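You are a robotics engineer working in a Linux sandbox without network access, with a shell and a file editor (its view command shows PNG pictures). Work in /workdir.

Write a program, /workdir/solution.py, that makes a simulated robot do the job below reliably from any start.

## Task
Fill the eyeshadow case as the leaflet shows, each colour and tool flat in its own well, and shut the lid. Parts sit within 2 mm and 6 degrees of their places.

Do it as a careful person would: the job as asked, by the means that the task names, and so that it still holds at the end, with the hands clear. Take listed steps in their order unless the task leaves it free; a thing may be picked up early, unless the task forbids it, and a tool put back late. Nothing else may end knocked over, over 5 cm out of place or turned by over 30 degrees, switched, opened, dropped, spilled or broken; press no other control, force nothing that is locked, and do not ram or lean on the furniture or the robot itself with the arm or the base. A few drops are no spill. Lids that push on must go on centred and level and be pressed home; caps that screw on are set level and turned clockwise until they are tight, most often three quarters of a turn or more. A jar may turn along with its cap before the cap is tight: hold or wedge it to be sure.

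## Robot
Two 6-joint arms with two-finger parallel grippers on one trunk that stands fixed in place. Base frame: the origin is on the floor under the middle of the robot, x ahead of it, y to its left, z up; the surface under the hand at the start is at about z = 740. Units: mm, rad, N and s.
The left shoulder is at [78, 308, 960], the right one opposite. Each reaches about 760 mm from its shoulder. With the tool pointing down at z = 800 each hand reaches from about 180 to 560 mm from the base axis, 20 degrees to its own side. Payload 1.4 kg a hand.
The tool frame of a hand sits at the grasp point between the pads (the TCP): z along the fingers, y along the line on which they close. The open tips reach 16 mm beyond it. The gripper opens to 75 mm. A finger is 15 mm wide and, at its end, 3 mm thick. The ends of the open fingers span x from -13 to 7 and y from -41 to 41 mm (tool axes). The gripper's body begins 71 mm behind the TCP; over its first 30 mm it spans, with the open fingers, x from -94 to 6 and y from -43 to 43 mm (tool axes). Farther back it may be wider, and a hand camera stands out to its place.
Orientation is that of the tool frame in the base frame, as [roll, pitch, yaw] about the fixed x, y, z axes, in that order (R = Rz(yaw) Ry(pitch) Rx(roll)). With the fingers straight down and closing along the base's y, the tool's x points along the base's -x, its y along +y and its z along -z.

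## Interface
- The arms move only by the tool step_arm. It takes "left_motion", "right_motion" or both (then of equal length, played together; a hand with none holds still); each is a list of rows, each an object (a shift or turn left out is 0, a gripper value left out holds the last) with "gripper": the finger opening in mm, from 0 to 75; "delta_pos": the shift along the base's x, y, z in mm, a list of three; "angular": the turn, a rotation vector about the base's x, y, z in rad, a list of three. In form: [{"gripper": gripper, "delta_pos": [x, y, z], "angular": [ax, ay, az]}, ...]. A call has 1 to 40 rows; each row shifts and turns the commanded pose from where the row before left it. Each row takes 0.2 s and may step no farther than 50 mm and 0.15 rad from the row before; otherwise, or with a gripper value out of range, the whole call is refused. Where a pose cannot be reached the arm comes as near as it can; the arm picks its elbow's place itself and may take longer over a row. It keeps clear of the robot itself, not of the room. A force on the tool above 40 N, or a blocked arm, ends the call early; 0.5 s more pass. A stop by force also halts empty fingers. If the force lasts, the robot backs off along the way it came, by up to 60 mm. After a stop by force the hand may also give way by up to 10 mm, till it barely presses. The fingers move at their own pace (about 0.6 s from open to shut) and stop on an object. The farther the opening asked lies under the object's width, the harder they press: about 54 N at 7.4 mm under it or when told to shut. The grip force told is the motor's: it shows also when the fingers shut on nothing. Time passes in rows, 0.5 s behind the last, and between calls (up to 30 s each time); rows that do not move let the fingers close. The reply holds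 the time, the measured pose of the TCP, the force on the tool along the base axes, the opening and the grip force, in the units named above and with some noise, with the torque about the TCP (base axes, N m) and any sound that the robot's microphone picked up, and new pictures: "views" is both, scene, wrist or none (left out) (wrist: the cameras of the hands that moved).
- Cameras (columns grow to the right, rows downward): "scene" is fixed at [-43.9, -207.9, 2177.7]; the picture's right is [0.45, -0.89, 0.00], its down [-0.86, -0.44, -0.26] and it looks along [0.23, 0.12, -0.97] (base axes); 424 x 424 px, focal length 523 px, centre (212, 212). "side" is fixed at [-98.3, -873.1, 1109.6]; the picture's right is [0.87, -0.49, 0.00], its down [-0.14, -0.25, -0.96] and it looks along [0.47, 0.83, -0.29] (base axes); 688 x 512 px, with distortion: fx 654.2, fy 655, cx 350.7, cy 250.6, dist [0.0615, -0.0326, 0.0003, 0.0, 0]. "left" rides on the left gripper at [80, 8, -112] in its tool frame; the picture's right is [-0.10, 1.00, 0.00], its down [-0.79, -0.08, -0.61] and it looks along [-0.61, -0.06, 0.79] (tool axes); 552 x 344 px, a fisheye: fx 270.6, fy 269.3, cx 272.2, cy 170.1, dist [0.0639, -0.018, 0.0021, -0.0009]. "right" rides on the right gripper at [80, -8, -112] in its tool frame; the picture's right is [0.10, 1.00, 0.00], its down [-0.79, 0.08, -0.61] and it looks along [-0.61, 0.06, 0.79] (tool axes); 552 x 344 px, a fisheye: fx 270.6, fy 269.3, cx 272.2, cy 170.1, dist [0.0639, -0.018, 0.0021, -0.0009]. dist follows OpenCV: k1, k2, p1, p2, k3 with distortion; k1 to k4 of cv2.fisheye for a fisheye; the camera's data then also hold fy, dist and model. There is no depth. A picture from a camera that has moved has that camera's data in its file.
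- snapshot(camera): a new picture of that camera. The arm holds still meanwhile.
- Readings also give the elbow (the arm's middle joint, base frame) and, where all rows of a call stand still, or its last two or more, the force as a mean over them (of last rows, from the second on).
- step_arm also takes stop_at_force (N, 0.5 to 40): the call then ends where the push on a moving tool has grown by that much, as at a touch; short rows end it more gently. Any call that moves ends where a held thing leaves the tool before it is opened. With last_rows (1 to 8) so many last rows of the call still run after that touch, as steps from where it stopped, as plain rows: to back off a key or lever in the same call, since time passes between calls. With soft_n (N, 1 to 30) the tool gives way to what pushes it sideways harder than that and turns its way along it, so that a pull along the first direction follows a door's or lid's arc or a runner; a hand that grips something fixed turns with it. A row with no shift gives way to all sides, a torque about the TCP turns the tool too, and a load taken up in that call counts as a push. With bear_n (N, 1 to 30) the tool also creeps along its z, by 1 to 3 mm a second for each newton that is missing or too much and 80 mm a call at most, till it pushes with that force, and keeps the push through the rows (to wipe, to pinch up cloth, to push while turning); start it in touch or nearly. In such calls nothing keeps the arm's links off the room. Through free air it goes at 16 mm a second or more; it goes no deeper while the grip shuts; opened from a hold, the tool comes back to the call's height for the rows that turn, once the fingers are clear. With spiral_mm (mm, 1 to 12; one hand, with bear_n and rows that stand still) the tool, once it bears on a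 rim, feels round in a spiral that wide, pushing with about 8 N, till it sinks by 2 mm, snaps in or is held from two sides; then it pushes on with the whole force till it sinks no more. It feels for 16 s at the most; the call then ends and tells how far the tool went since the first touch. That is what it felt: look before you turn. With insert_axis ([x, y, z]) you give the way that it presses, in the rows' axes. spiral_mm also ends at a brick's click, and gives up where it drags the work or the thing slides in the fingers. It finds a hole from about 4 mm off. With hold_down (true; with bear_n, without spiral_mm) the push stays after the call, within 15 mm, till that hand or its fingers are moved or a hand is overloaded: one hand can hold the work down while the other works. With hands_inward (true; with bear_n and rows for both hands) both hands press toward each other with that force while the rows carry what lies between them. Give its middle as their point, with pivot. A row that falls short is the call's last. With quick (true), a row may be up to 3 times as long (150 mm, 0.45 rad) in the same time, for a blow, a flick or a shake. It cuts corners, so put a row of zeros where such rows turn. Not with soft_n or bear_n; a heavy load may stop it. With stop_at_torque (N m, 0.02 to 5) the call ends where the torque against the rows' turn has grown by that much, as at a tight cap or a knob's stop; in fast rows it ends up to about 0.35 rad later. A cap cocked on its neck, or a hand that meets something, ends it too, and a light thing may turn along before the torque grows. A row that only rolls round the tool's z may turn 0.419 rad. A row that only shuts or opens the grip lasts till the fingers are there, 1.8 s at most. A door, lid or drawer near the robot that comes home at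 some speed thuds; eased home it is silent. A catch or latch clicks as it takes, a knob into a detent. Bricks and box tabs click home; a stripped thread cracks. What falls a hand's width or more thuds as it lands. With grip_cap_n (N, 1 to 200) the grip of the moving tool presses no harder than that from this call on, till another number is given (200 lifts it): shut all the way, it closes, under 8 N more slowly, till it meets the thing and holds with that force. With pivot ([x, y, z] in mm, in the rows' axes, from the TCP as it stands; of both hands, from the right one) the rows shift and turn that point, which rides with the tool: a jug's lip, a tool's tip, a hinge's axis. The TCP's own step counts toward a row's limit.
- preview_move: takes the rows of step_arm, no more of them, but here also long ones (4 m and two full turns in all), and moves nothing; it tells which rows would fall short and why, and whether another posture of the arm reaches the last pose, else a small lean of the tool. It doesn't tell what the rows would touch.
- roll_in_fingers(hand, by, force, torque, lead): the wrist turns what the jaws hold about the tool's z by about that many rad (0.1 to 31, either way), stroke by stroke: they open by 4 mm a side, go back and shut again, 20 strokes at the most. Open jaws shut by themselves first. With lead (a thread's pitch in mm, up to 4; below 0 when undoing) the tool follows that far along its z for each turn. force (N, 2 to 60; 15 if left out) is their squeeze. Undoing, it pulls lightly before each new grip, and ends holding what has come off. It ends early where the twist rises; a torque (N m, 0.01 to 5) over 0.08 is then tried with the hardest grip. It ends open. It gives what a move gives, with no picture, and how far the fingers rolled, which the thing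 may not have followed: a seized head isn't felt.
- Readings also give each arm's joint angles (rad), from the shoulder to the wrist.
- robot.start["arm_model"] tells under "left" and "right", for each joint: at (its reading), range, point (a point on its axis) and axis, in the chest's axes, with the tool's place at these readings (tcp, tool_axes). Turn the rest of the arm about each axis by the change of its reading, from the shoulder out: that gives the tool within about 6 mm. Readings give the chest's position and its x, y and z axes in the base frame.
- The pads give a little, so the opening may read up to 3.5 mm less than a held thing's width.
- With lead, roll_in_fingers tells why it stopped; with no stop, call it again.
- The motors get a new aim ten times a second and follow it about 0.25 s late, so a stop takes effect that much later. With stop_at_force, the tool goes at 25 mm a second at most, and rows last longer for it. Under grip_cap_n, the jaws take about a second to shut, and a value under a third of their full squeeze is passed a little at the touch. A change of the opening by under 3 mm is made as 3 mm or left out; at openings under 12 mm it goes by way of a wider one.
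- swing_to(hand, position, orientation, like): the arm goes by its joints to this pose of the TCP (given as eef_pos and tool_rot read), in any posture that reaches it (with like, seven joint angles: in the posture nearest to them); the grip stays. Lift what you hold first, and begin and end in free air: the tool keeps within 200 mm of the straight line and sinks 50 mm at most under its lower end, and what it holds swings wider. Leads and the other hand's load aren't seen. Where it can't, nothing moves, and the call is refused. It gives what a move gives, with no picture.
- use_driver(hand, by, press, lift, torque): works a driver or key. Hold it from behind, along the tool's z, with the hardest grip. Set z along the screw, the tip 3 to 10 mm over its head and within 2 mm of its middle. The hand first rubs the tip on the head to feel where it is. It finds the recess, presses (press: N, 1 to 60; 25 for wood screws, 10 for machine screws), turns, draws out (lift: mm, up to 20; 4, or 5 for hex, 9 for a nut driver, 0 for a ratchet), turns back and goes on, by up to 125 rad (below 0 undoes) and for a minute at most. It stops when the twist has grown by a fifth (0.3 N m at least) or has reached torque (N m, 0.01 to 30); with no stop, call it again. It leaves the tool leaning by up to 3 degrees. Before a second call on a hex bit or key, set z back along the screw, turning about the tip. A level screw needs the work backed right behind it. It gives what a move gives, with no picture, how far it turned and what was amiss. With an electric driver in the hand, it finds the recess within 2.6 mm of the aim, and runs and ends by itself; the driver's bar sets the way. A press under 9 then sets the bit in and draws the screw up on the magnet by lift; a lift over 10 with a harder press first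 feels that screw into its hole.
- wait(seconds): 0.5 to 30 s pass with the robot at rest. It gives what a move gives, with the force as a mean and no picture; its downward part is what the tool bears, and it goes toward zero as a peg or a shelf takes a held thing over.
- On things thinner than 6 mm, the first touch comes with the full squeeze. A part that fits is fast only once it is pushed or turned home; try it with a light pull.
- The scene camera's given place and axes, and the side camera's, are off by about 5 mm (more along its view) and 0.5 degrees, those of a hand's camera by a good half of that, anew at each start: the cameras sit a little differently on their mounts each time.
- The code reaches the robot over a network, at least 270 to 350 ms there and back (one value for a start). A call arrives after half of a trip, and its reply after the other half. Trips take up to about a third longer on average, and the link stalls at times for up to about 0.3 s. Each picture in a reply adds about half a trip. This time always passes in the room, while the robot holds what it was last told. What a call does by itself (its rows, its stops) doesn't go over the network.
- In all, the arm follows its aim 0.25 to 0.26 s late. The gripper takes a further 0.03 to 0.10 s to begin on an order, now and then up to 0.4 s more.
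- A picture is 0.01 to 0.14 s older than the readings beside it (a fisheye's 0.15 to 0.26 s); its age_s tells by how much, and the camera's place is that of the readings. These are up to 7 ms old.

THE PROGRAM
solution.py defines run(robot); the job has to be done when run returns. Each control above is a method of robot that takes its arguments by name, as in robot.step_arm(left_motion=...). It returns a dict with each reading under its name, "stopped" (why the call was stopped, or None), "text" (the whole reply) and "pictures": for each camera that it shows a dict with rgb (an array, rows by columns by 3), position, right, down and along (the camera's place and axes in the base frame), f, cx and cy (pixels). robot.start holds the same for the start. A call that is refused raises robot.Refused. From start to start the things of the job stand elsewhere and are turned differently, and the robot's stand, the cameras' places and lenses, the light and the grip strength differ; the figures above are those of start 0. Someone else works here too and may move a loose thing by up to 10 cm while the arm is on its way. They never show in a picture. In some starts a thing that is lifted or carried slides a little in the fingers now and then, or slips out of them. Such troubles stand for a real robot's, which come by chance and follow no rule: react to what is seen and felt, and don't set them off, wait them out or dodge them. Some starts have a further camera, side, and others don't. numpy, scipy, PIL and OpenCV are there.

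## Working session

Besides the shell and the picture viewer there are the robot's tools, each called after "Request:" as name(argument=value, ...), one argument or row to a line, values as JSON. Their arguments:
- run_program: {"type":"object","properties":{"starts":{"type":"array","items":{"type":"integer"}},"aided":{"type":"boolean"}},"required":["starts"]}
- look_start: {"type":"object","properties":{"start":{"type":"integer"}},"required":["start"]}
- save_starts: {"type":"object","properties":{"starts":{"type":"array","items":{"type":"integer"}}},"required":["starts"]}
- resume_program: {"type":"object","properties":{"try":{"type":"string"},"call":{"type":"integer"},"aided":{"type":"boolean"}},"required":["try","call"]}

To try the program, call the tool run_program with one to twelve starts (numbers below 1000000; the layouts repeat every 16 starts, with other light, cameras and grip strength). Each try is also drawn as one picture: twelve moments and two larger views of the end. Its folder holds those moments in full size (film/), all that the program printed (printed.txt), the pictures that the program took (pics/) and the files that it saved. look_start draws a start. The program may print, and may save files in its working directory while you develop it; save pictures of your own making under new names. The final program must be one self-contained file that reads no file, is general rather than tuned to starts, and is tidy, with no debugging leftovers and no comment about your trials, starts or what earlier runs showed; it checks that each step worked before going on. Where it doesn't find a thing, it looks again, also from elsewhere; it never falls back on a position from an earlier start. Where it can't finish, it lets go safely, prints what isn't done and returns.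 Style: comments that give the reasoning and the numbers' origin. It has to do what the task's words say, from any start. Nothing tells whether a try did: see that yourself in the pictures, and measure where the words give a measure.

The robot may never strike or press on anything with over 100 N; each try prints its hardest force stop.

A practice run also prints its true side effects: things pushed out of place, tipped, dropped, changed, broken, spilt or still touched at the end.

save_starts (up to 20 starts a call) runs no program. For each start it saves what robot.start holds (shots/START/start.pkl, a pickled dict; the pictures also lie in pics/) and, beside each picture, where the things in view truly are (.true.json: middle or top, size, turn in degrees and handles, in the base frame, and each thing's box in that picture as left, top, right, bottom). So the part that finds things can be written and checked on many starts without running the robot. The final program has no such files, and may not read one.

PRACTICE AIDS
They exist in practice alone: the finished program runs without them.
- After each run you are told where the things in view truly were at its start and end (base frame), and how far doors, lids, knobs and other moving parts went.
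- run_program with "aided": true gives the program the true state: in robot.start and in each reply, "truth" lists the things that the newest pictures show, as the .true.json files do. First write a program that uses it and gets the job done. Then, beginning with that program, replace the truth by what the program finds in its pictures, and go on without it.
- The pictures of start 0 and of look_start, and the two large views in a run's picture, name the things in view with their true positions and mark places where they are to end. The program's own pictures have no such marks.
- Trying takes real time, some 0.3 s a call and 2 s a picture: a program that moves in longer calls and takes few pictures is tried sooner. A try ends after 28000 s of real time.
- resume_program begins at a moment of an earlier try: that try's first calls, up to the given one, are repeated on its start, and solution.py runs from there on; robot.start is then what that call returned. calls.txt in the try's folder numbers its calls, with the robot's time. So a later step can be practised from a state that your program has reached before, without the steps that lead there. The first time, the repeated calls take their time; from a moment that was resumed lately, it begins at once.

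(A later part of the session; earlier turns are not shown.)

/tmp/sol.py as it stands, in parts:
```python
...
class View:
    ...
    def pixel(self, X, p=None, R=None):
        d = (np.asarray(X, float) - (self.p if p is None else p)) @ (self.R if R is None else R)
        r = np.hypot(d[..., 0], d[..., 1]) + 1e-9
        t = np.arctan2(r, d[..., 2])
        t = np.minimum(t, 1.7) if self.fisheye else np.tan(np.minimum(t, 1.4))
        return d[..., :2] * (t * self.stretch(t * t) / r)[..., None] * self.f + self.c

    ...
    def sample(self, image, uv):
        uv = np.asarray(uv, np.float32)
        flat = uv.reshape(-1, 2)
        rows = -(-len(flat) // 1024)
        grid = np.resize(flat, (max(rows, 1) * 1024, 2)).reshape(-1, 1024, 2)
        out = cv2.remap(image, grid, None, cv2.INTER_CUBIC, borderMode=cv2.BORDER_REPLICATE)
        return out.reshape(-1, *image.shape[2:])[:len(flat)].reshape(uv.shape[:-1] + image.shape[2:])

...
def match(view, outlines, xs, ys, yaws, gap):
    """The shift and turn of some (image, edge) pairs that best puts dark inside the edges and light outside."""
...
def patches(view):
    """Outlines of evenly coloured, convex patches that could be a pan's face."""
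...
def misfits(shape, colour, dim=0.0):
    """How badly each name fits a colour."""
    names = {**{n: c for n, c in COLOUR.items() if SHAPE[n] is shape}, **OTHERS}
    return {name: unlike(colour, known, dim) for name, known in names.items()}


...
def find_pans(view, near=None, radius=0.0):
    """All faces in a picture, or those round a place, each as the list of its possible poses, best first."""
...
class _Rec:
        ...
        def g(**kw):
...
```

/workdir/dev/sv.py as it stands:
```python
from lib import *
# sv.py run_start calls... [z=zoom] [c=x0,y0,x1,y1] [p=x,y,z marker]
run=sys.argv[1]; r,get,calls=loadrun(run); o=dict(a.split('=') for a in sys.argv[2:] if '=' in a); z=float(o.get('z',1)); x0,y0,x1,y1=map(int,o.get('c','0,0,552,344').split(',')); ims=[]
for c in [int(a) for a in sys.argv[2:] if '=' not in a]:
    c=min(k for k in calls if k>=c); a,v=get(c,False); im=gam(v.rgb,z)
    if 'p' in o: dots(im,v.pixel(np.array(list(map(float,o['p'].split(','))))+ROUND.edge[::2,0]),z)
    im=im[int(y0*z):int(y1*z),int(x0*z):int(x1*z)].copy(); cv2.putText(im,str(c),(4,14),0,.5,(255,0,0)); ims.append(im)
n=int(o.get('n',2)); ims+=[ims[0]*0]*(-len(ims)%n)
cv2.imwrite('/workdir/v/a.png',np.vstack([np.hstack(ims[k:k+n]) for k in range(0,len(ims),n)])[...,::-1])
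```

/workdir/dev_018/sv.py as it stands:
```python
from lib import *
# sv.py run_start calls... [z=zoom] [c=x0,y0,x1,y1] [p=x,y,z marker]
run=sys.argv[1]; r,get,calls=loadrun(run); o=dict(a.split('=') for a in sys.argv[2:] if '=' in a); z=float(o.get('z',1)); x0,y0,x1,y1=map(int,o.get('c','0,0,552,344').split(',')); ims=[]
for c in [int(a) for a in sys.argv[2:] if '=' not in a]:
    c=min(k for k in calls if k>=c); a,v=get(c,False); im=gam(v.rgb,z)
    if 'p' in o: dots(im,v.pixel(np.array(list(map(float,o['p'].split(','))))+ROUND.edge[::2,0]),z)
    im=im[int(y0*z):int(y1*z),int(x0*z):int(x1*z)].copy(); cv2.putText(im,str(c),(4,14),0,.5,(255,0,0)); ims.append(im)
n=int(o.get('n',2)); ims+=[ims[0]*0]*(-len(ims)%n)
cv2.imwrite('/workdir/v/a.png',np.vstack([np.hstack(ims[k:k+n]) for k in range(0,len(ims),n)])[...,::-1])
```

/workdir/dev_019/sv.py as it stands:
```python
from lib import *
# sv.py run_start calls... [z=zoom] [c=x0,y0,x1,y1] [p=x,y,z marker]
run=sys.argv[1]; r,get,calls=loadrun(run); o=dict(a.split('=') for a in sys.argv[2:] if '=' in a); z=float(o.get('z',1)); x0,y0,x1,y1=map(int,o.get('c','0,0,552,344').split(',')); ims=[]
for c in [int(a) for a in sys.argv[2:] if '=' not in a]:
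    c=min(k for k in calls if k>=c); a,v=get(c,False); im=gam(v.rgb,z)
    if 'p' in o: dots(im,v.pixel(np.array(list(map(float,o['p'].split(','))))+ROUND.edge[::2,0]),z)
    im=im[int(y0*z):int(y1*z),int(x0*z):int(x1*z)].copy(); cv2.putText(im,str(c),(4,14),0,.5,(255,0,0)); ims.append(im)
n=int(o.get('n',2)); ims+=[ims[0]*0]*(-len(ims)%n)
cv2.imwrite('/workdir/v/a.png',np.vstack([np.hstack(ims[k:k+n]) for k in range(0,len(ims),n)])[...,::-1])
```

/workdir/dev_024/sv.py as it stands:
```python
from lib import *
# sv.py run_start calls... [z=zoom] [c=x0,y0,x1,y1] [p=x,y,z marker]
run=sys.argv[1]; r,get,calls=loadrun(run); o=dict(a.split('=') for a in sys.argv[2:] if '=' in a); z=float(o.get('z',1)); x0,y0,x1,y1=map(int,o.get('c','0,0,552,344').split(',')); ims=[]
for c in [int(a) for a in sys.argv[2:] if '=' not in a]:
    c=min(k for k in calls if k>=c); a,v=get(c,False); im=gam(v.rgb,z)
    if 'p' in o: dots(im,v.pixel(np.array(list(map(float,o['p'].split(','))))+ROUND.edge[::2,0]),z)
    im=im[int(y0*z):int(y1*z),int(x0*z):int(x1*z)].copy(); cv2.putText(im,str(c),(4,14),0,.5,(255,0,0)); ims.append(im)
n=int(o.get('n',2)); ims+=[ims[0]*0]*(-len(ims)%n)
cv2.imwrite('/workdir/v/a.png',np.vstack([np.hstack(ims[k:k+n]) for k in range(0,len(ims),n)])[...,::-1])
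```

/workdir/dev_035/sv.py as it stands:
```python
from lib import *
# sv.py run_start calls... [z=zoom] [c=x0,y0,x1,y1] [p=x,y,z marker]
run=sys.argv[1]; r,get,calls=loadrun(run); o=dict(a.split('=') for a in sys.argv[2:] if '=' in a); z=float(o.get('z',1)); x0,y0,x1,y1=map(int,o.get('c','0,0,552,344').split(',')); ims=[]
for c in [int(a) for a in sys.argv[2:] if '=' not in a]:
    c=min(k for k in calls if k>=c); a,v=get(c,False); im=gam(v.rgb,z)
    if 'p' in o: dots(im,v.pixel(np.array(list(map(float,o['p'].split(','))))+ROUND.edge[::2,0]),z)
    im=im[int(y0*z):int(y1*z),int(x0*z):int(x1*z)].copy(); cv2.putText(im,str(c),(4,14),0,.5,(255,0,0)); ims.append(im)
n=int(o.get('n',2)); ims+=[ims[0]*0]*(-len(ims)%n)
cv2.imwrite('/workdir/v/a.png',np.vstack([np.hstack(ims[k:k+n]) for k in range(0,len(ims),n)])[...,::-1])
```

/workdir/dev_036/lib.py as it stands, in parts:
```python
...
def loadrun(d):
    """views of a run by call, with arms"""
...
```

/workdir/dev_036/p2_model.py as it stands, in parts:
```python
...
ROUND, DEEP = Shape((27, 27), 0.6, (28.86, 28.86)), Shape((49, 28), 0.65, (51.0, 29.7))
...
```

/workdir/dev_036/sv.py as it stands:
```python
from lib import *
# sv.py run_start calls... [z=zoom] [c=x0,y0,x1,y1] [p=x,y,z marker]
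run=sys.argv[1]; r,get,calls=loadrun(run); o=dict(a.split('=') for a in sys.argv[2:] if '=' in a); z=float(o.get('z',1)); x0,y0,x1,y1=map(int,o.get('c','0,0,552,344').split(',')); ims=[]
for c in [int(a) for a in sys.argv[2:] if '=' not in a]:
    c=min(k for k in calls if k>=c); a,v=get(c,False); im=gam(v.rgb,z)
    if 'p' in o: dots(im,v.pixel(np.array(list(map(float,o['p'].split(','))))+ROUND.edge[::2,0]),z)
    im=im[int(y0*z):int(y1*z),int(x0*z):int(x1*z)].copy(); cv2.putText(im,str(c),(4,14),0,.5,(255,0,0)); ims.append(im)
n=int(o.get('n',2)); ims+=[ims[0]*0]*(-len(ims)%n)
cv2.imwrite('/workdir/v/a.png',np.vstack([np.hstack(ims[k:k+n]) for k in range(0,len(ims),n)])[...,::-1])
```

View /workdir/v/a.png

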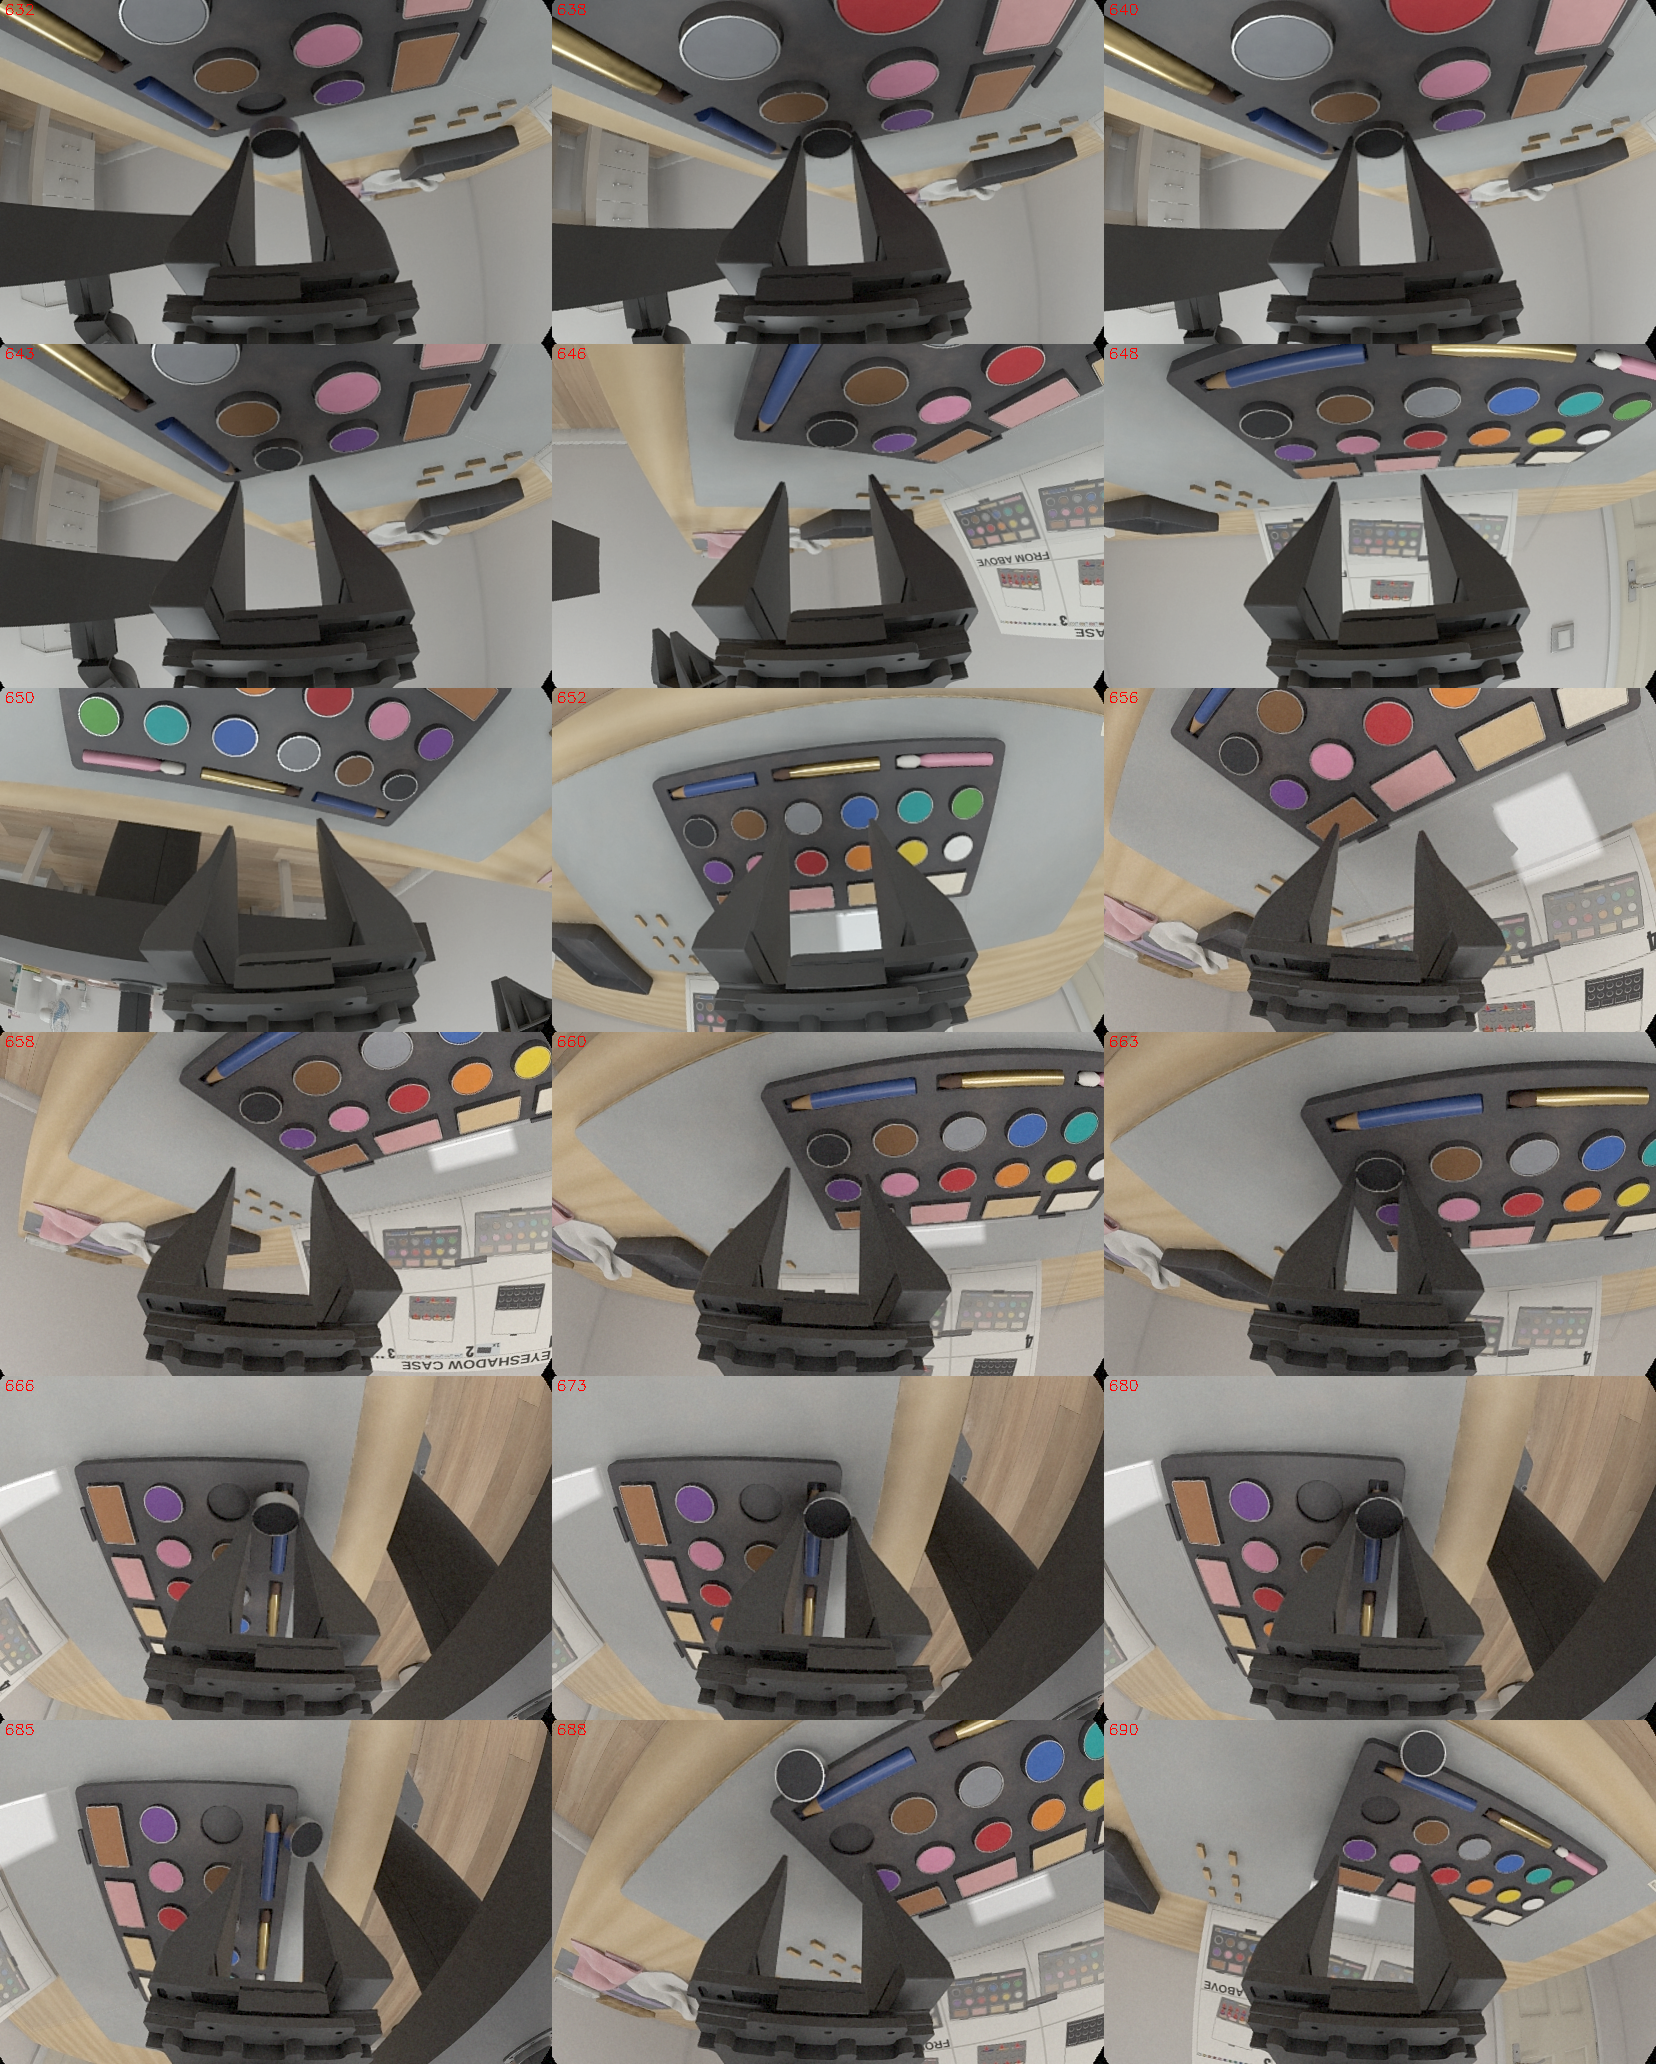

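```bash
cd /workdir; python3 - <<'E'
import glob,re,numpy as np
A=[]
for f in glob.glob('runs/03[0-8]_*/log.txt')+glob.glob('runs/02[6-9]_*/log.txt'):
    for l in open(f):
        m=re.match(r'(\d+) \d+ trim \[(.*)\] (\S+)',l)
        if m:
            x=np.array(m[2].split(),float)
            if len(x)==9: A.append((np.hypot(*x[:2]),float(m[3]),f[5:17],int(m[1]),x[:3]))
d=np.array([a[:2] for a in A]); print(len(d)); print('shift pct',np.percentile(d[:,0],[50,90,99,99.7]).round(1),'support pct',np.percentile(d[:,1],[0.3,1,5,10,50]))
for a in A:
    if (a[0]>7.5 or a[1]<0.62) and not (a[2]=='038_start119' and a[3]>700): print(a[2],a[3],a[4],a[1])
E
grep -h "case found" runs/*/log.txt | head -20
```

```text
1723
shift pct [0.8 2.3 5.4 7.5] support pct [0.36   0.3822 0.571  0.76   0.89  ]
038_start117 180 [-0.43  3.78 -1.35] 0.44
038_start117 221 [ 2.75 -1.66 -2.29] 0.42
038_start117 223 [-0.26 -0.69 -1.58] 0.45
038_start117 226 [ 2.79 -1.87 -2.46] 0.45
038_start117 375 [-0.09  2.59  0.4 ] 0.56
038_start117 378 [-1.96  2.06 -0.46] 0.54
038_start119 648 [-22.45  -1.56   0.15] 0.81
038_start112 539 [  8.1  -11.34   1.07] 0.71
038_start112 552 [-7.04  6.93 -0.36] 0.68
038_start112 555 [  7.06 -10.12   1.41] 0.8
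038_start112 580 [ 2.23 10.42 -0.76] 0.92
742 1936 case found at [17.   34.71  0.  ] 0.16
947 2700 case found at [ 0.33 -1.61  0.  ] 0.00
951 2710 case found at [1.81 6.61 0.  ] -0.04
955 2721 case found at [ 6.29 -2.45  0.  ] 0.00
976 2769 case found at [ 2.17 -4.    0.  ] 0.00
980 2780 case found at [5.77 0.18 0.  ] 0.00
984 2791 case found at [2.22 6.69 0.  ] -0.04
1034 2919 case found at [2.86 4.03 0.  ] 0.04
1038 2931 case found at [1.36 2.51 0.  ] 0.00
1042 2942 case found at [5.74 2.38 0.  ] 0.00
1063 2997 case found at [1.99 2.35 0.  ] -0.04
1067 3007 case found at [1.54 7.18 0.  ] 0.00
1071 3017 case found at [1.6  7.66 0.  ] 0.00
1118 3141 case found at [3.48 3.14 0.  ] -0.04
1122 3152 case found at [1.86 8.1  0.  ] -0.04
```

```bash
cd /workdir; grep -n "orange" runs/038_start122/log.txt | grep -o "^[0-9]*:[0-9]* [0-9]*\|(orange[^)]*)\|FAILED.*" | tr '\n' ' ' | cut -c1-2500; echo; grep "station\|calibrated" runs/038_start122/log.txt; awk '$1>=396 && $1<=672' runs/038_start122/log.txt | grep " note\| found" | grep -o "^[0-9]*\|([a-z]* -1[0-9][0-9] 1[4-9][0-9] [^)]*)\|found.*" | tr '\n' ' ' | cut -c1-3000
```

```text
266:256 720 (orange -126 171 -6 90 2.7) 324:312 869 (orange -125 170 -6 90 4.5) 325:314 874 (orange -125 171 -6 89 4.2) 384:376 1086 (orange -125 170 -6 90 3.1) 385:378 1090 (orange -125 171 -6 91 3.6) 418:407 1162 (orange -125 172 -6 90 1.9) 419:409 1168 (orange -126 172 -6 90 2.5) 421:413 1178 (orange -126 172 -6 90 1.7) 430:431 1240 (orange -125 171 -6 90 4.9) 435:442 1276 (orange -125 171 -6 90 1.8) 437:446 1288 (orange -126 173 -6 90 3.5) 455:485 1417 (orange -126 172 -6 90 3.3) 458:492 1435 (orange -126 172 -6 90 2.0) 493:545 1592 (orange -125 171 -6 90 4.0) 505:573 1698 (orange -125 172 -6 90 1.9) 549:669 2068 FAILED orange the orange is not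 to be seen 562:686 2121 (orange -126 172 -6 90 2.5) 563:689 2126 (orange -125 171 -6 90 3.5) 592:711 2187 (orange -126 173 -6 90 3.7) 699:824 2552 (orange -124 170 -6 90 4.9) 700:826 2557 (orange -125 172 -6 90 2.5) 827:930 2812 (orange -126 172 -6 90 2.0) 863:958 2882 (orange -126 173 -6 90 3.9) 1003:1083 3271 (orange -125 171 -6 89 4.8) 1006:1090 3290 (orange -127 170 -6 90 4.3) 1034:1150 3530 FAILED orange the orange is not to be seen 

3 6 station [ 486.  -104.   759.6] 0.01 ([288.  56.   0.] 0.02) 0.85
22 54 calibrated left 0.89 [ 19.74 -15.46  -1.89  -2.39   0.8   -1.16  -6.7   -1.64   8.27   0.3   -0.79  -0.42  -3.83  -0.29   2.92  -0.26  -0.16  -0.33]
48 145 calibrated right 0.89 [ 2.71 -0.08 -2.81 -0.24  0.11  1.73 -2.31 -2.87 -1.24 -0.19 -0.54 -0.31 -3.42  0.62  0.68 -0.03 -0.18  0.21]
399 401 403 405 407 (orange -125 172 -6 90 1.9) 409 (orange -126 172 -6 90 2.5) 411 413 (orange -126 172 -6 90 1.7) 415 417 419 422 424 426 428 431 (orange -125 171 -6 90 4.9) 433 435 437 439 442 (orange -125 171 -6 90 1.8) 444 446 (orange -126 173 -6 90 3.5) 448 (metal -118 174 -4 52 3.5) 450 452 454 457 459 462 465 467 469 471 (metal -119 178 -4 51 4.7) 473 475 477 479 481 483 485 (orange -126 172 -6 90 3.3) 488 490 492 (orange -126 172 -6 90 2.0) 494 496 498 500 502 505 507 509 511 (metal -118 175 -3 53 3.7) 513 513 found metal [-138.9   220.08   -9.93] [ 0.01 -0.    1.  ] -19.60 True 2.76 529 531 533 536 538 540 543 545 (orange -125 171 -6 90 4.0) (metal -114 170 -6 98 4.1) 547 549 551 553 555 558 560 562 565 567 570 573 (orange -125 172 -6 90 1.9) 575 577 (black -196 141 5 49 3.4) 579 (champagne -154 183 -1 25 2.7) 581 584 586 588 590 592 594 597 600 602 604 606 608 611 613 (champagne -173 140 -3 18 4.9) 616 618 620 622 624 627 629 631 633 635 637 639 641 644 646 648 650 653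 655 657 661 663 665 667 669 672 
```

```bash
cd /workdir/dev; python3 sv.py 038_start122 399 401 403 405 407 409 411 413 415 417 442 444 446 448 450 n=3; awk '$1>=396 && $1<=452' ../runs/038_start122/log.txt | cut -c1-210
```

```text
396 1131 trim [ 0.29 -0.3  -0.   -0.7  -0.06 -0.01  0.46 -0.05  0.01] 0.94
396 1131 sits? yellow 1 0.18 [ 0.43 -0.35  0.25] [-0.1   0.38] 0.86 1.00
396 1131 DONE yellow
399 1138 note ((black -91 103 28 94 3.5))
401 1142 note ((metal -137 220 -11 0 2.4))
403 1148 note ((metal -226 212 9 78 3.9) (pink -125 298 -6 88 4.2) (metal -138 220 -11 0 3.4))
405 1155 note ((teal 69 206 1 0 1.5) (blue -12 304 1 0 2.0) (metal -139 223 -11 0 2.1) (green 18 235 1 0 1.9) (champagne -157 363 4 41 4.7))
407 1162 note ((orange -125 172 -6 90 1.9) (metal -140 215 -5 80 3.0))
409 1168 note ((pink -125 299 -6 90 2.7) (orange -126 172 -6 90 2.5) (metal -140 222 -4 39 2.4))
411 1173 note ((metal -139 219 -11 0 2.6) (pink -126 297 -6 87 4.3))
413 1178 note ((metal -138 221 -11 0 2.4) (orange -126 172 -6 90 1.7))
415 1184 note ((metal -138 220 -11 0 2.4) (pink -125 298 -6 88 3.4))
417 1188 note ((metal -226 213 9 78 3.5) (metal -138 219 -11 0 3.5))
419 1196 note ((teal 71 210 1 0 1.6) (purple 253 316 -10 0 1.8) (green 20 238 1 0 1.9) (red 44 352 -11 0 4.2) (blue -11 306 1 0 2.0) (metal -136 224 -11 0 4.1) (champagne -118 274 0 44 5.0))
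422 1206 note ((purple 252 313 -11 0 2.1) (red 42 355 -5 33 3.6))
424 1214 note ((green 18 235 1 0 1.9) (blue -12 304 1 0 2.2) (black 25 149 21 31 3.7))
426 1223 note ((blue -12 303 1 0 1.9) (green 19 235 1 0 2.3) (champagne -162 381 9 84 2.6) (champagne 242 279 -11 0 5.0))
428 1231 note ((blue -12 311 1 0 1.7) (brown -38 362 -5 84 3.6) (red 40 361 -5 34 1.7))
430 1238 not still [ 1.62 -2.55  2.9 ]
431 1240 note ((metal -138 221 -11 0 2.6) (orange -125 171 -6 90 4.9))
433 1247 note ((pink -126 297 -6 89 2.9))
435 1253 note ((pink -125 298 -6 89 3.1) (metal -139 220 -10 4 2.5))
437 1262 note ((metal -138 220 -11 0 1.6))
439 1268 note ((pink -125 300 -6 90 2.7) (black -81 149 5 15 4.2) (metal -138 222 -11 0 3.2))
442 1276 note ((orange -125 171 -6 90 1.8) (metal -138 220 -11 0 4.2))
444 1284 note ((metal -139 220 -11 0 1.6))
446 1288 note ((orange -126 173 -6 90 3.5) (metal -141 227 -6 98 3.2))
448 1294 note ((pink -126 299 -6 89 2.7) (metal -118 174 -4 52 3.5))
450 1299 note ((pink -125 298 -6 89 3.4) (metal -144 217 -4 65 2.5) (metal -106 316 7 27 3.8))
452 1305 note ((metal -138 221 -11 0 3.7))
```

View /workdir/v/a.png

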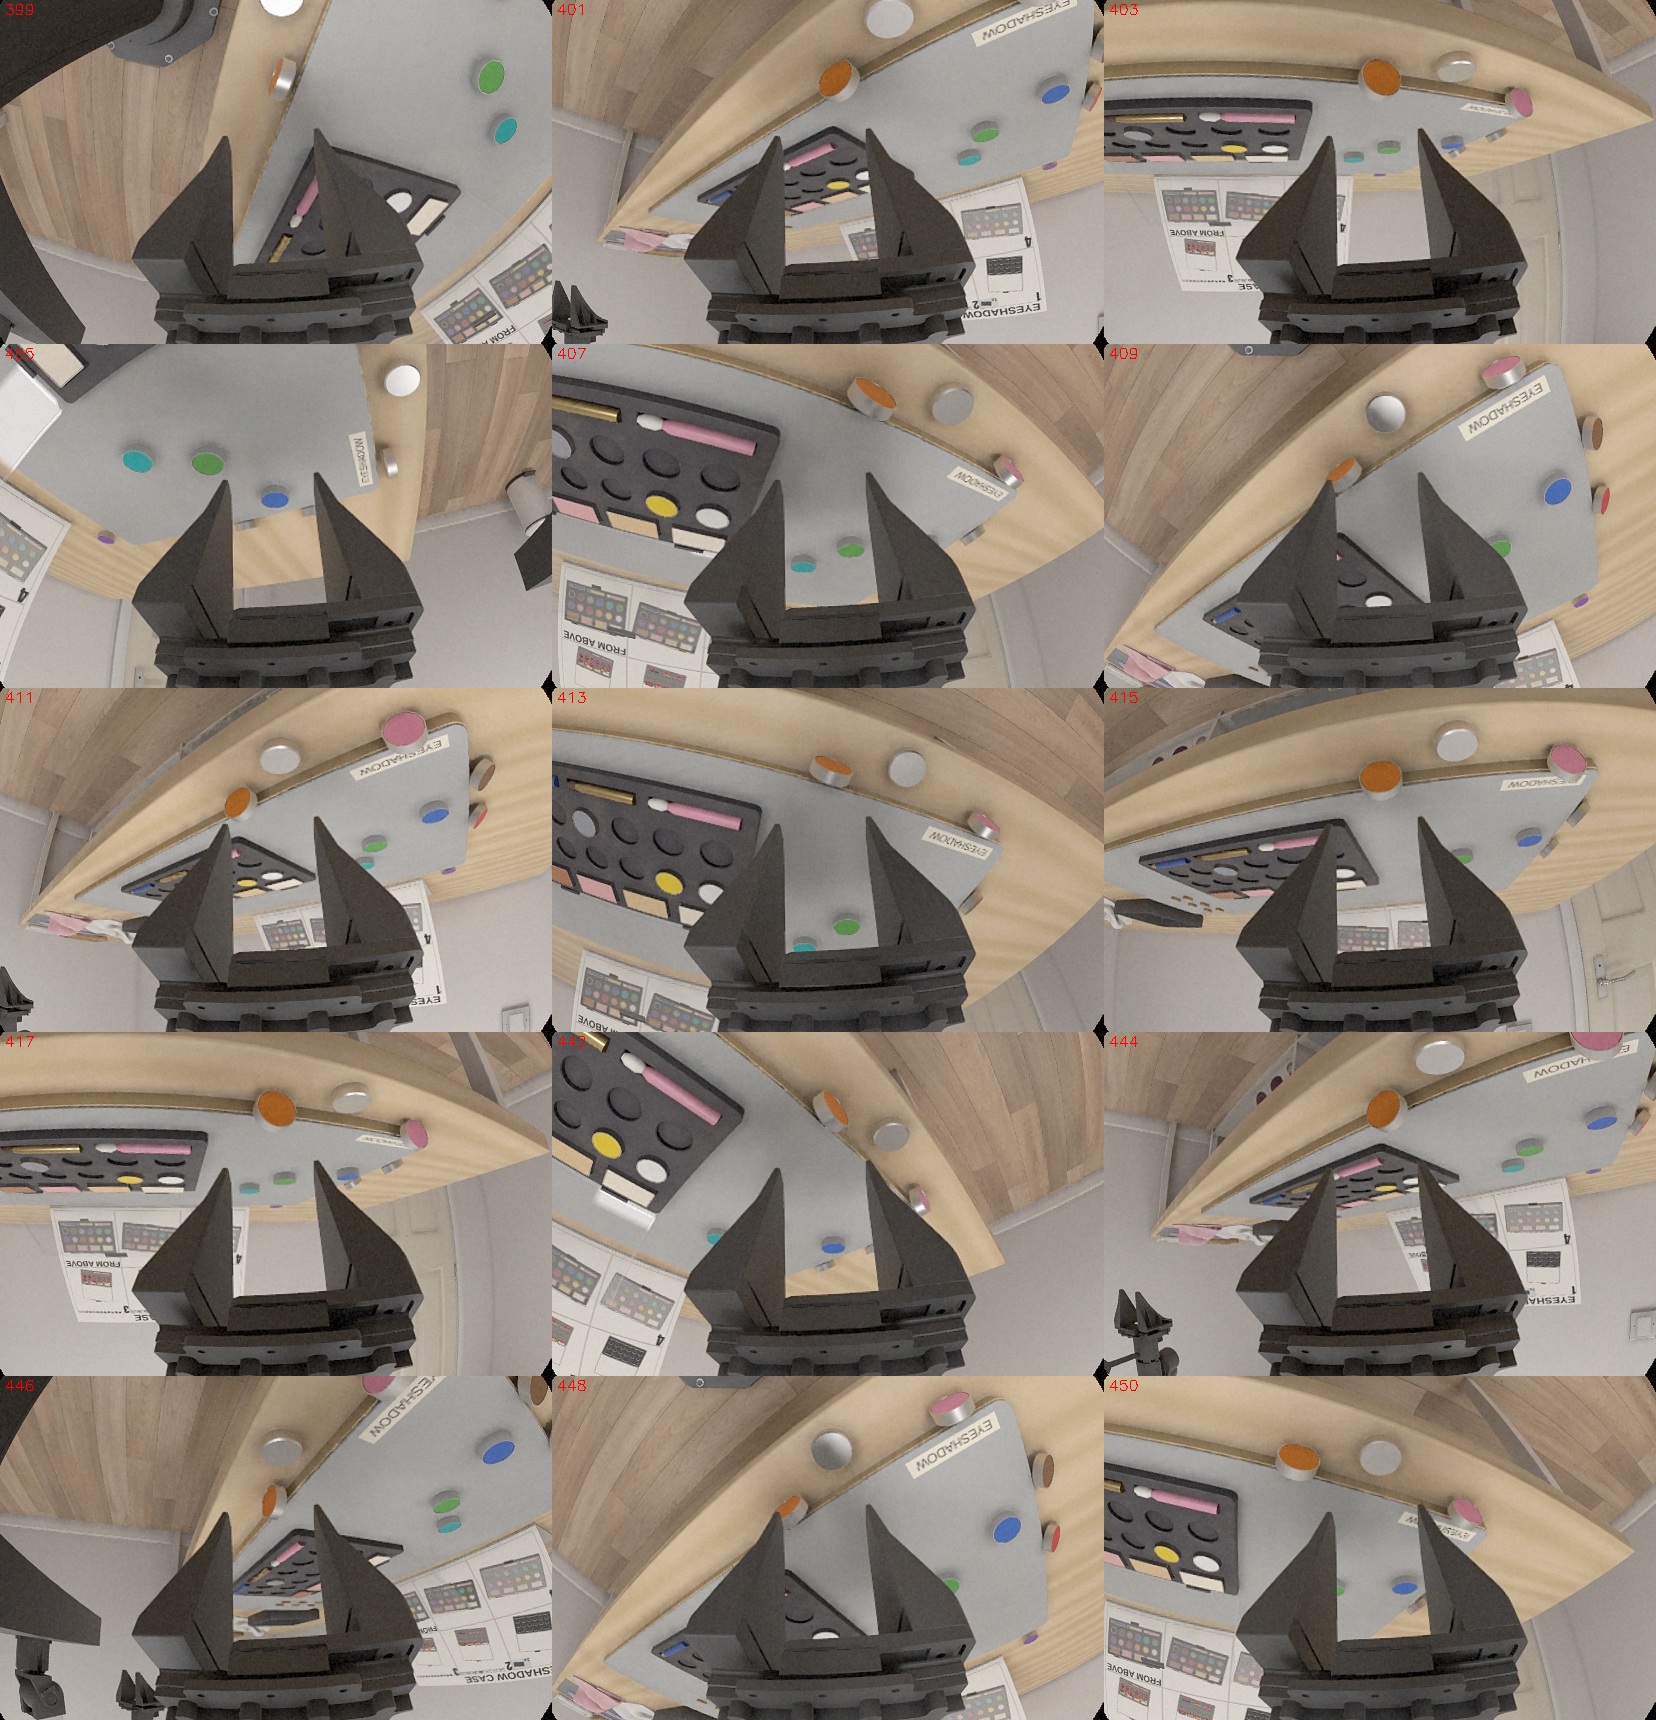

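```bash
cd /workdir/dev; sed -n 1,210p p2_model.py; cat > t_or.py <<'E'
from lib import *
r,get,calls=loadrun('038_start122'); P=np.array([-125.5,171.5,-6.])
for c in (256,401,403,407,409,411,413,415,417,442,444,450):
    a,v=get(c,False); u=v.pixel(P); col=np.median(v.sample(v.rgb,u+np.array([[0,0],[2,0],[-2,0],[0,2],[0,-2]])),0)
    ps=[uv for uv in patches(v) if np.linalg.norm(uv.mean(0)-u)<12]
    m=misfits(ROUND,col/v.board,1.2)
    f=[x[0] for x in find_pans(v,P,40) if np.linalg.norm(x[0].p-P)<20]
    print(c,'rgb',col,'board',v.board,'rel',col/v.board,'patches',len(ps),[(n,round(float(x),1)) for n,x in sorted(m.items(),key=lambda i:i[1])[:2]],[(g.name,g.p.round(),round(float(g.doubt),1)) for g in f],'dist',np.linalg.norm(v.p-P).round())
E
python3 t_or.py
```

```text
# ---------------------------------------------------------------- the things, as measured in the hand cameras

# Places count from the middle of the case's top as it stands at first: x toward the hinge, y to the left.
CASE = np.array([80.4, 134.75])  # half sizes
BOARD = np.array([[-109.5, -342.3], [218.5, 342.3]])  # corners
WELL_Z, REST_Z, BOARD_Z, TABLE_Z = -3.8, -2.3, -7.6, -19.6
RESTS = np.array([[75.0, -259.0], [189.0, -215.0]])  # corners of the patch with the tools' two rows of wooden rests
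HEIGHT = 9.0  # of pans and tools alike
LEAFLET, LEAN = (424.0, 304.0), rad(60)


def outside(xy, low, high):
    """Distance of points from a rectangle, below zero inside it."""
    d = np.maximum(low - xy[..., :2], xy[..., :2] - high)
    return np.minimum(d.max(-1), 0) + np.linalg.norm(np.maximum(d, 0), axis=-1)


class Case:
    """Where the case stands. It is light and lies loose on the board, so a push may shift it."""

    def __init__(self):
        self.p, self.R = np.zeros(3), np.eye(3)

    def local(self, X):
        return (X - self.p) @ self.R

    def pose(self, p, R):
        """A pose that is given relative to the case."""
        return self.p + self.R @ p, self.R @ R

    def distance(self, X):
        return outside(self.local(X), -CASE, CASE)

    def seat(self, name):
        return self.pose(WELL[name], SEATED)

    def sinks(self, X):
        """Whether all these points lie over one well, give or take 1.5 mm."""
        X = self.local(np.atleast_2d(X)) * [1, 1, 0] + UP * (WELL_Z + HEIGHT / 2)
        return any(SHAPE[name].distance(X, WELL[name], SEATED).max() < 2.4 for name in WELL)


case = Case()


def ground(X, grow=0.0):
    """Height of case, board or table under points, with their edges moved out by `grow`."""
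    return np.where(case.distance(X) < grow, 0.0, np.where(outside(X, *BOARD) < grow, BOARD_Z, TABLE_Z))


def rim_outline(half):
    """A circle or a rectangle with these half sizes, but for its corners."""
    if half[0] == half[1]:
        out = np.array([heading(a) for a in np.arange(48) * np.pi / 24])
        return np.stack([out * half[0], np.cross(UP, out), out], 1)
    sides = []
    for axis in (0, 1):
        for sign in (-1, 1):
            out, run = sign * np.eye(3)[axis], np.eye(3)[1 - axis] * (half[1 - axis] - 2)
            sides.append(trace(out * half[axis] - run, out * half[axis] + run, out, 10 + 8 * axis))
    return np.concatenate(sides)


class Shape:
    """A pan: its size, the outline of the powder, which ends `rim` short of that, and the outline of its well."""

    tool = False
    slack = 15.0  # on their way down the fingers are so much wider than the thing
    bare = 3.2  # so much of it is left below the fingertips, to go into the well

    def __init__(self, size, rim, well):
        self.round = size[0] == size[1]
        self.half = np.array(size) / 2
        self.moments = (self.half - rim) / (2 if self.round else np.sqrt(3))
        self.edge, self.well = rim_outline(self.half - rim), rim_outline(np.array(well) / 2)[::2]
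        square = np.array([[x, y, 0] for x in (-1, 0, 1) for y in (-1, 0, 1) if x or y])
        self.corners = (self.edge[::2, 2] if self.round else square) * [*self.half, 0]

    def distance(self, X, p, R):
        """Distance of points from a pan whose face has this pose."""
        local = (X - p) @ R
        side = (np.hypot(local[..., 0], local[..., 1]) - self.half[0] if self.round
                else outside(local, -self.half, self.half))
        return np.maximum(side, np.abs(local[..., 2] + HEIGHT / 2) - HEIGHT / 2)

    def hull(self, p, R):
        """Points round the top and the bottom of a pan whose face has this pose."""
        return p + np.concatenate([self.corners, self.corners - HEIGHT * UP]) @ R.T


class Stick(Shape):
    """A tool: a round handle and a tip, posed like a long pan that just encloses it, with x toward the tip.

    `handle` gives the radius along the handle, and `tint` the weights of red, green and blue that set it off
    from the board, the case, the wood and its own tip.
    """
    tool = True
    slack, bare = 13.0, 0.5

    def __init__(self, handle, tint):
        super().__init__((72.5, HEIGHT), 0, (74.3, 11.2))
        self.stations, self.radii = np.array(handle, float).T
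        self.tint = np.array(tint, np.float32)

    def outline(self, eye):
        """The handle's sides and ends as seen from a place, all in the tool's own frame."""
        x, axis = np.eye(3)[0], -UP * HEIGHT / 2
        toward = unit((eye - axis) * [0, 1, 1])
        aside = np.cross(x, toward)
        rows = [[axis + s * x + way * aside * np.interp(s, self.stations, self.radii), x, way * aside]
                for way in (-1, 1) for s in np.linspace(self.stations[0] + 2, self.stations[-1] - 2, 16)]
        # The butt shows the far half of its rim to an eye behind it; the tip hides the far half of the other end.
        for k, way, half in ((0, -1, np.sign(eye[0] - self.stations[0])), (-1, 1, 1)):
            for a in np.linspace(-0.55, 0.55, 5):
                out = half * toward * np.cos(a) + aside * np.sin(a)
                rows.append([axis + self.stations[k] * x + self.radii[k] * out, np.cross(x, out), way * x])
        return np.array(rows)

    def tinge(self, view):
        """A picture in which the handle has about 1 and grey things 0, whatever the shade."""
        tinge = (view.rgb / view.board) @ self.tint / (view.grey / view.board.mean() + 0.5)
        return cv2.GaussianBlur(tinge, (0, 0), 0.8)


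ROUND, DEEP = Shape((27, 27), 0.6, (28.86, 28.86)), Shape((49, 28), 0.65, (51.0, 29.7))
TOOLS = {"applicator": Stick([(-36.4, 4.65), (13, 4.75), (19.7, 3.3)], (2.7, -4.5, 1.8)),
         "brush": Stick([(-36.3, 4.2), (10, 4.3), (25, 3.6)], (-1.4, 5.2, -3.8)),
         "pencil": Stick([(-36.3, 4.1), (19.5, 4.1)], (-2.6, 0, 2.6))}

# The leaflet's view from above, row by row from the hinge and from left to right: each row's shape, x and pitch,
# and each powder's red, green and blue as multiples of the board's grey.
ROWS = [(DEEP, 55.2, 63.45, {"pearl": (1.45, 1.38, 1.27), "champagne": (1.3, 1.07, 0.78), "rose": (1.37, 0.97, 0.98),
                             "bronze": (1.0, 0.62, 0.41)}),
        (ROUND, 11.95, 42.3, {"white": (1.5, 1.49, 1.48), "yellow": (1.42, 1.19, 0.24), "orange": (1.5, 0.76, 0.28),
                              "red": (1.2, 0.27, 0.3), "pink": (1.52, 0.87, 1.14), "purple": (0.68, 0.38, 0.97)}),
        (ROUND, -31.3, 42.3, {"green": (0.47, 0.91, 0.39), "teal": (0.19, 0.93, 0.95), "blue": (0.32, 0.55, 1.15),
                              "grey": (0.84, 0.85, 0.91), "brown": (0.68, 0.44, 0.28), "black": (0.22, 0.21, 0.22)})]
SHAPE = {name: shape for shape, _, _, row in ROWS for name in row} | TOOLS
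COLOUR = {name: np.array(colour) for *_, row in ROWS for name, colour in row.items()}
# The leaflet's second step puts in the tools, in the front row with their tips to the right, and the deep pans.
WELL = {name: np.array([x, pitch * ((len(row) - 1) / 2 - k), WELL_Z + HEIGHT])
        for _, x, pitch, row in [(None, -66.0, 84.6, TOOLS), *ROWS] for k, name in enumerate(row)}
SEATED = turn([0, 0, -np.pi / 2])
NEUTRAL = ("white", "grey")
# What else has a pan's outline: the bare metal of one that lies face down, and an empty well.
OTHERS = {"metal": np.array([1.0, 0.98, 0.95]), "well": np.array([0.36, 0.35, 0.36])}


def case_outline(camera):
    """The dark case against the board: a wall that faces the camera shows its foot, the others their top."""
    sides = []
    for axis in (0, 1):
        for sign in (-1, 1):
            out, run = sign * np.eye(3)[axis], np.eye(3)[1 - axis] * (CASE[1 - axis] - 10)
            middle = out * CASE[axis] + UP * BOARD_Z * (camera @ out > CASE[axis])
            sides.append(trace(middle - run, middle + run, out, int(CASE[1 - axis] / 2.5)))
    return np.concatenate(sides)


def well_outline(camera, name):
    """An empty well's rim, where the shaded wall under it faces the camera."""
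    edge = placed(SHAPE[name].well, WELL[name] * [1, 1, 0], SEATED)
    return edge[(unit(camera - edge[:, 0]) * edge[:, 2]).sum(1) < -0.3]


def frame_outline(corners, count):
    """The edges of a flat four-cornered thing."""
    corners = np.array(corners, float)
    return np.concatenate([trace(a, b, unit((a + b) / 2 - corners.mean(0)), count)
                           for a, b in zip(corners, np.roll(corners, -1, 0))])


def find_station(picture):
    """From the scene camera: the case's place and yaw in the base frame, the leaflet's in the case's, a score."""
    view = View(picture)
    view.p[2] -= 740 - TABLE_Z
    tint = 100 * (view.rgb[..., 0] - view.rgb[..., 2]) / (view.grey + 10)
    # Board and leaflet are grey and white on a table of warm wood.
    warmth = cv2.GaussianBlur(np.maximum(tint - np.percentile(tint, 10), 0) + 5, (0, 0), 0.8)
    (x0, y0), (x1, y1) = BOARD
    board = frame_outline([[x, y, BOARD_Z] for x, y in ((x0, y0), (x1, y0), (x1, y1), (x0, y1))], 9)
    outlines = [(view.grey, case_outline(np.zeros(3))[::6]), (warmth, board)]
    p, yaw, _ = match(view, outlines, around(450, 230, 12), around(0, 360, 12), around(0, 0.5, 0.07), 12)
    p, yaw, score = match(view, outlines, around(p[0], 16, 2), around(p[1], 16, 2), around(yaw, 0.07, 0.01), 4)
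    back = turn([0, 0, -yaw])
    view.p, view.R = back @ (view.p - p), back @ view.R
    top = LEAFLET[1] * np.array([np.cos(LEAN), 0, np.sin(LEAN)])
    sheet = np.array([[0, -1, 0], [0, 1, 0], [0, 1, 0], [0, -1, 0]]) * LEAFLET[0] / 2 + [0 * top, 0 * top, top, top]
    outlines = [(warmth, frame_outline(sheet + UP * TABLE_Z, 12))]
    at, turned, _ = match(view, outlines, around(270, 60, 8), around(0, 120, 8), around(0, 0.4, 0.04), 10)
    at, turned, _ = match(view, outlines, around(at[0], 12, 2), around(at[1], 12, 2), around(turned, 0.05, 0.01), 4)
    return p + UP * (740 - TABLE_Z), yaw, (at, turned), score


def finger_corners(width, side):
    """Corners of one finger in the tool frame: the tip's three, its back's knee and heel, the pad's heel."""
    corners = [[6.15, 0, 14.4], [6.15, 2.8, 14.4], [-4.3, 0, 14.4], [6.35, 7.47, -12.8], [6.5, 20.7, -45],
               [-53.9, 2.5, -40]]
    return (np.array(corners) + [0, width / 2, 0]) * [1, side, 1]


def finger_outline(width):
    lines = []
    for side in (-1, 1):
        inner, outer, rear, knee, heel, pad = finger_corners(width, side)
        lines += [trace(inner, outer, UP, 7)[2:5], trace(outer, knee, [0, side, 0], 12)[1:],
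                  trace(knee, heel, [0, side, 0], 16), trace(rear - [0, 0.8 * side, 0], pad, [0, -side, 0], 26)[5:]]
    return np.concatenate(lines)
256 rgb [117.57  51.67  15.13] board [117.84 115.85 112.19] rel [1.   0.45 0.13] patches 1 [('orange', 3.3), ('yellow', 7.9)] [('orange', array([-126.,  171.,   -6.]), 2.7)] dist 150.0
401 rgb [122.77  53.69  14.14] board [132.63 129.97 126.35] rel [0.93 0.41 0.11] patches 1 [('orange', 4.3), ('yellow', 8.0)] [('orange', array([-125.,  172.,   -5.]), 7.2)] dist 173.0
403 rgb [123.05  53.15  13.33] board [126.74 123.59 120.87] rel [0.97 0.43 0.11] patches 1 [('orange', 4.8), ('yellow', 8.1)] [('orange', array([-127.,  169.,   -4.]), 7.0)] dist 174.0
407 rgb [127.97  58.64  21.5 ] board [122.38 119.6  116.28] rel [1.05 0.49 0.18] patches 1 [('orange', 1.1), ('brown', 7.6)] [('orange', array([-125.,  172.,   -6.]), 1.9)] dist 150.0
409 rgb [131.89  59.99  21.27] board [133.37 130.16 126.25] rel [0.99 0.46 0.17] patches 1 [('orange', 1.4), ('brown', 7.8)] [('orange', array([-126.,  172.,   -6.]), 2.5)] dist 192.0
411 rgb [130.12  55.78  13.26] board [141.5  139.22 135.59] rel [0.92 0.4  0.1 ] patches 1 [('orange', 5.4), ('yellow', 8.5)] [('orange', array([-127.,  171.,   -6.]), 6.2)] dist 209.0
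413 rgb [121.35  56.83  19.7 ] board [110.64 108.23 104.95] rel [1.1  0.53 0.19] patches 1 [('orange', 1.0), ('yellow', 7.4)] [('orange', array([-126.,  172.,   -6.]), 1.7)] dist 176.0
415 rgb [117.65  51.05  11.79] board [129.22 126.54 122.96] rel [0.91 0.4  0.1 ] patches 1 [('orange', 5.5), ('yellow', 8.3)] [] dist 174.0
417 rgb [128.    56.26  12.56] board [129.78 127.43 124.76] rel [0.99 0.44 0.1 ] patches 1 [('orange', 5.7), ('yellow', 8.2)] [('orange', array([-127.,  169.,   -4.]), 6.9)] dist 175.0
442 rgb [128.5   62.52  23.39] board [131.25 128.03 125.02] rel [0.98 0.49 0.19] patches 1 [('orange', 0.8), ('brown', 6.9)] [('orange', array([-125.,  171.,   -6.]), 1.8)] dist 176.0
444 rgb [116.43  50.35  11.83] board [129.19 127.02 123.63] rel [0.9 0.4 0.1] patches 1 [('orange', 5.5), ('yellow', 8.4)] [('orange', array([-126.,  172.,   -6.]), 7.1)] dist 174.0
450 rgb [128.8   58.24  14.81] board [127.92 124.64 122.89] rel [1.01 0.47 0.12] patches 1 [('orange', 4.3), ('yellow', 7.5)] [('orange', array([-124.,  171.,   -7.]), 6.4)] dist 173.0
```

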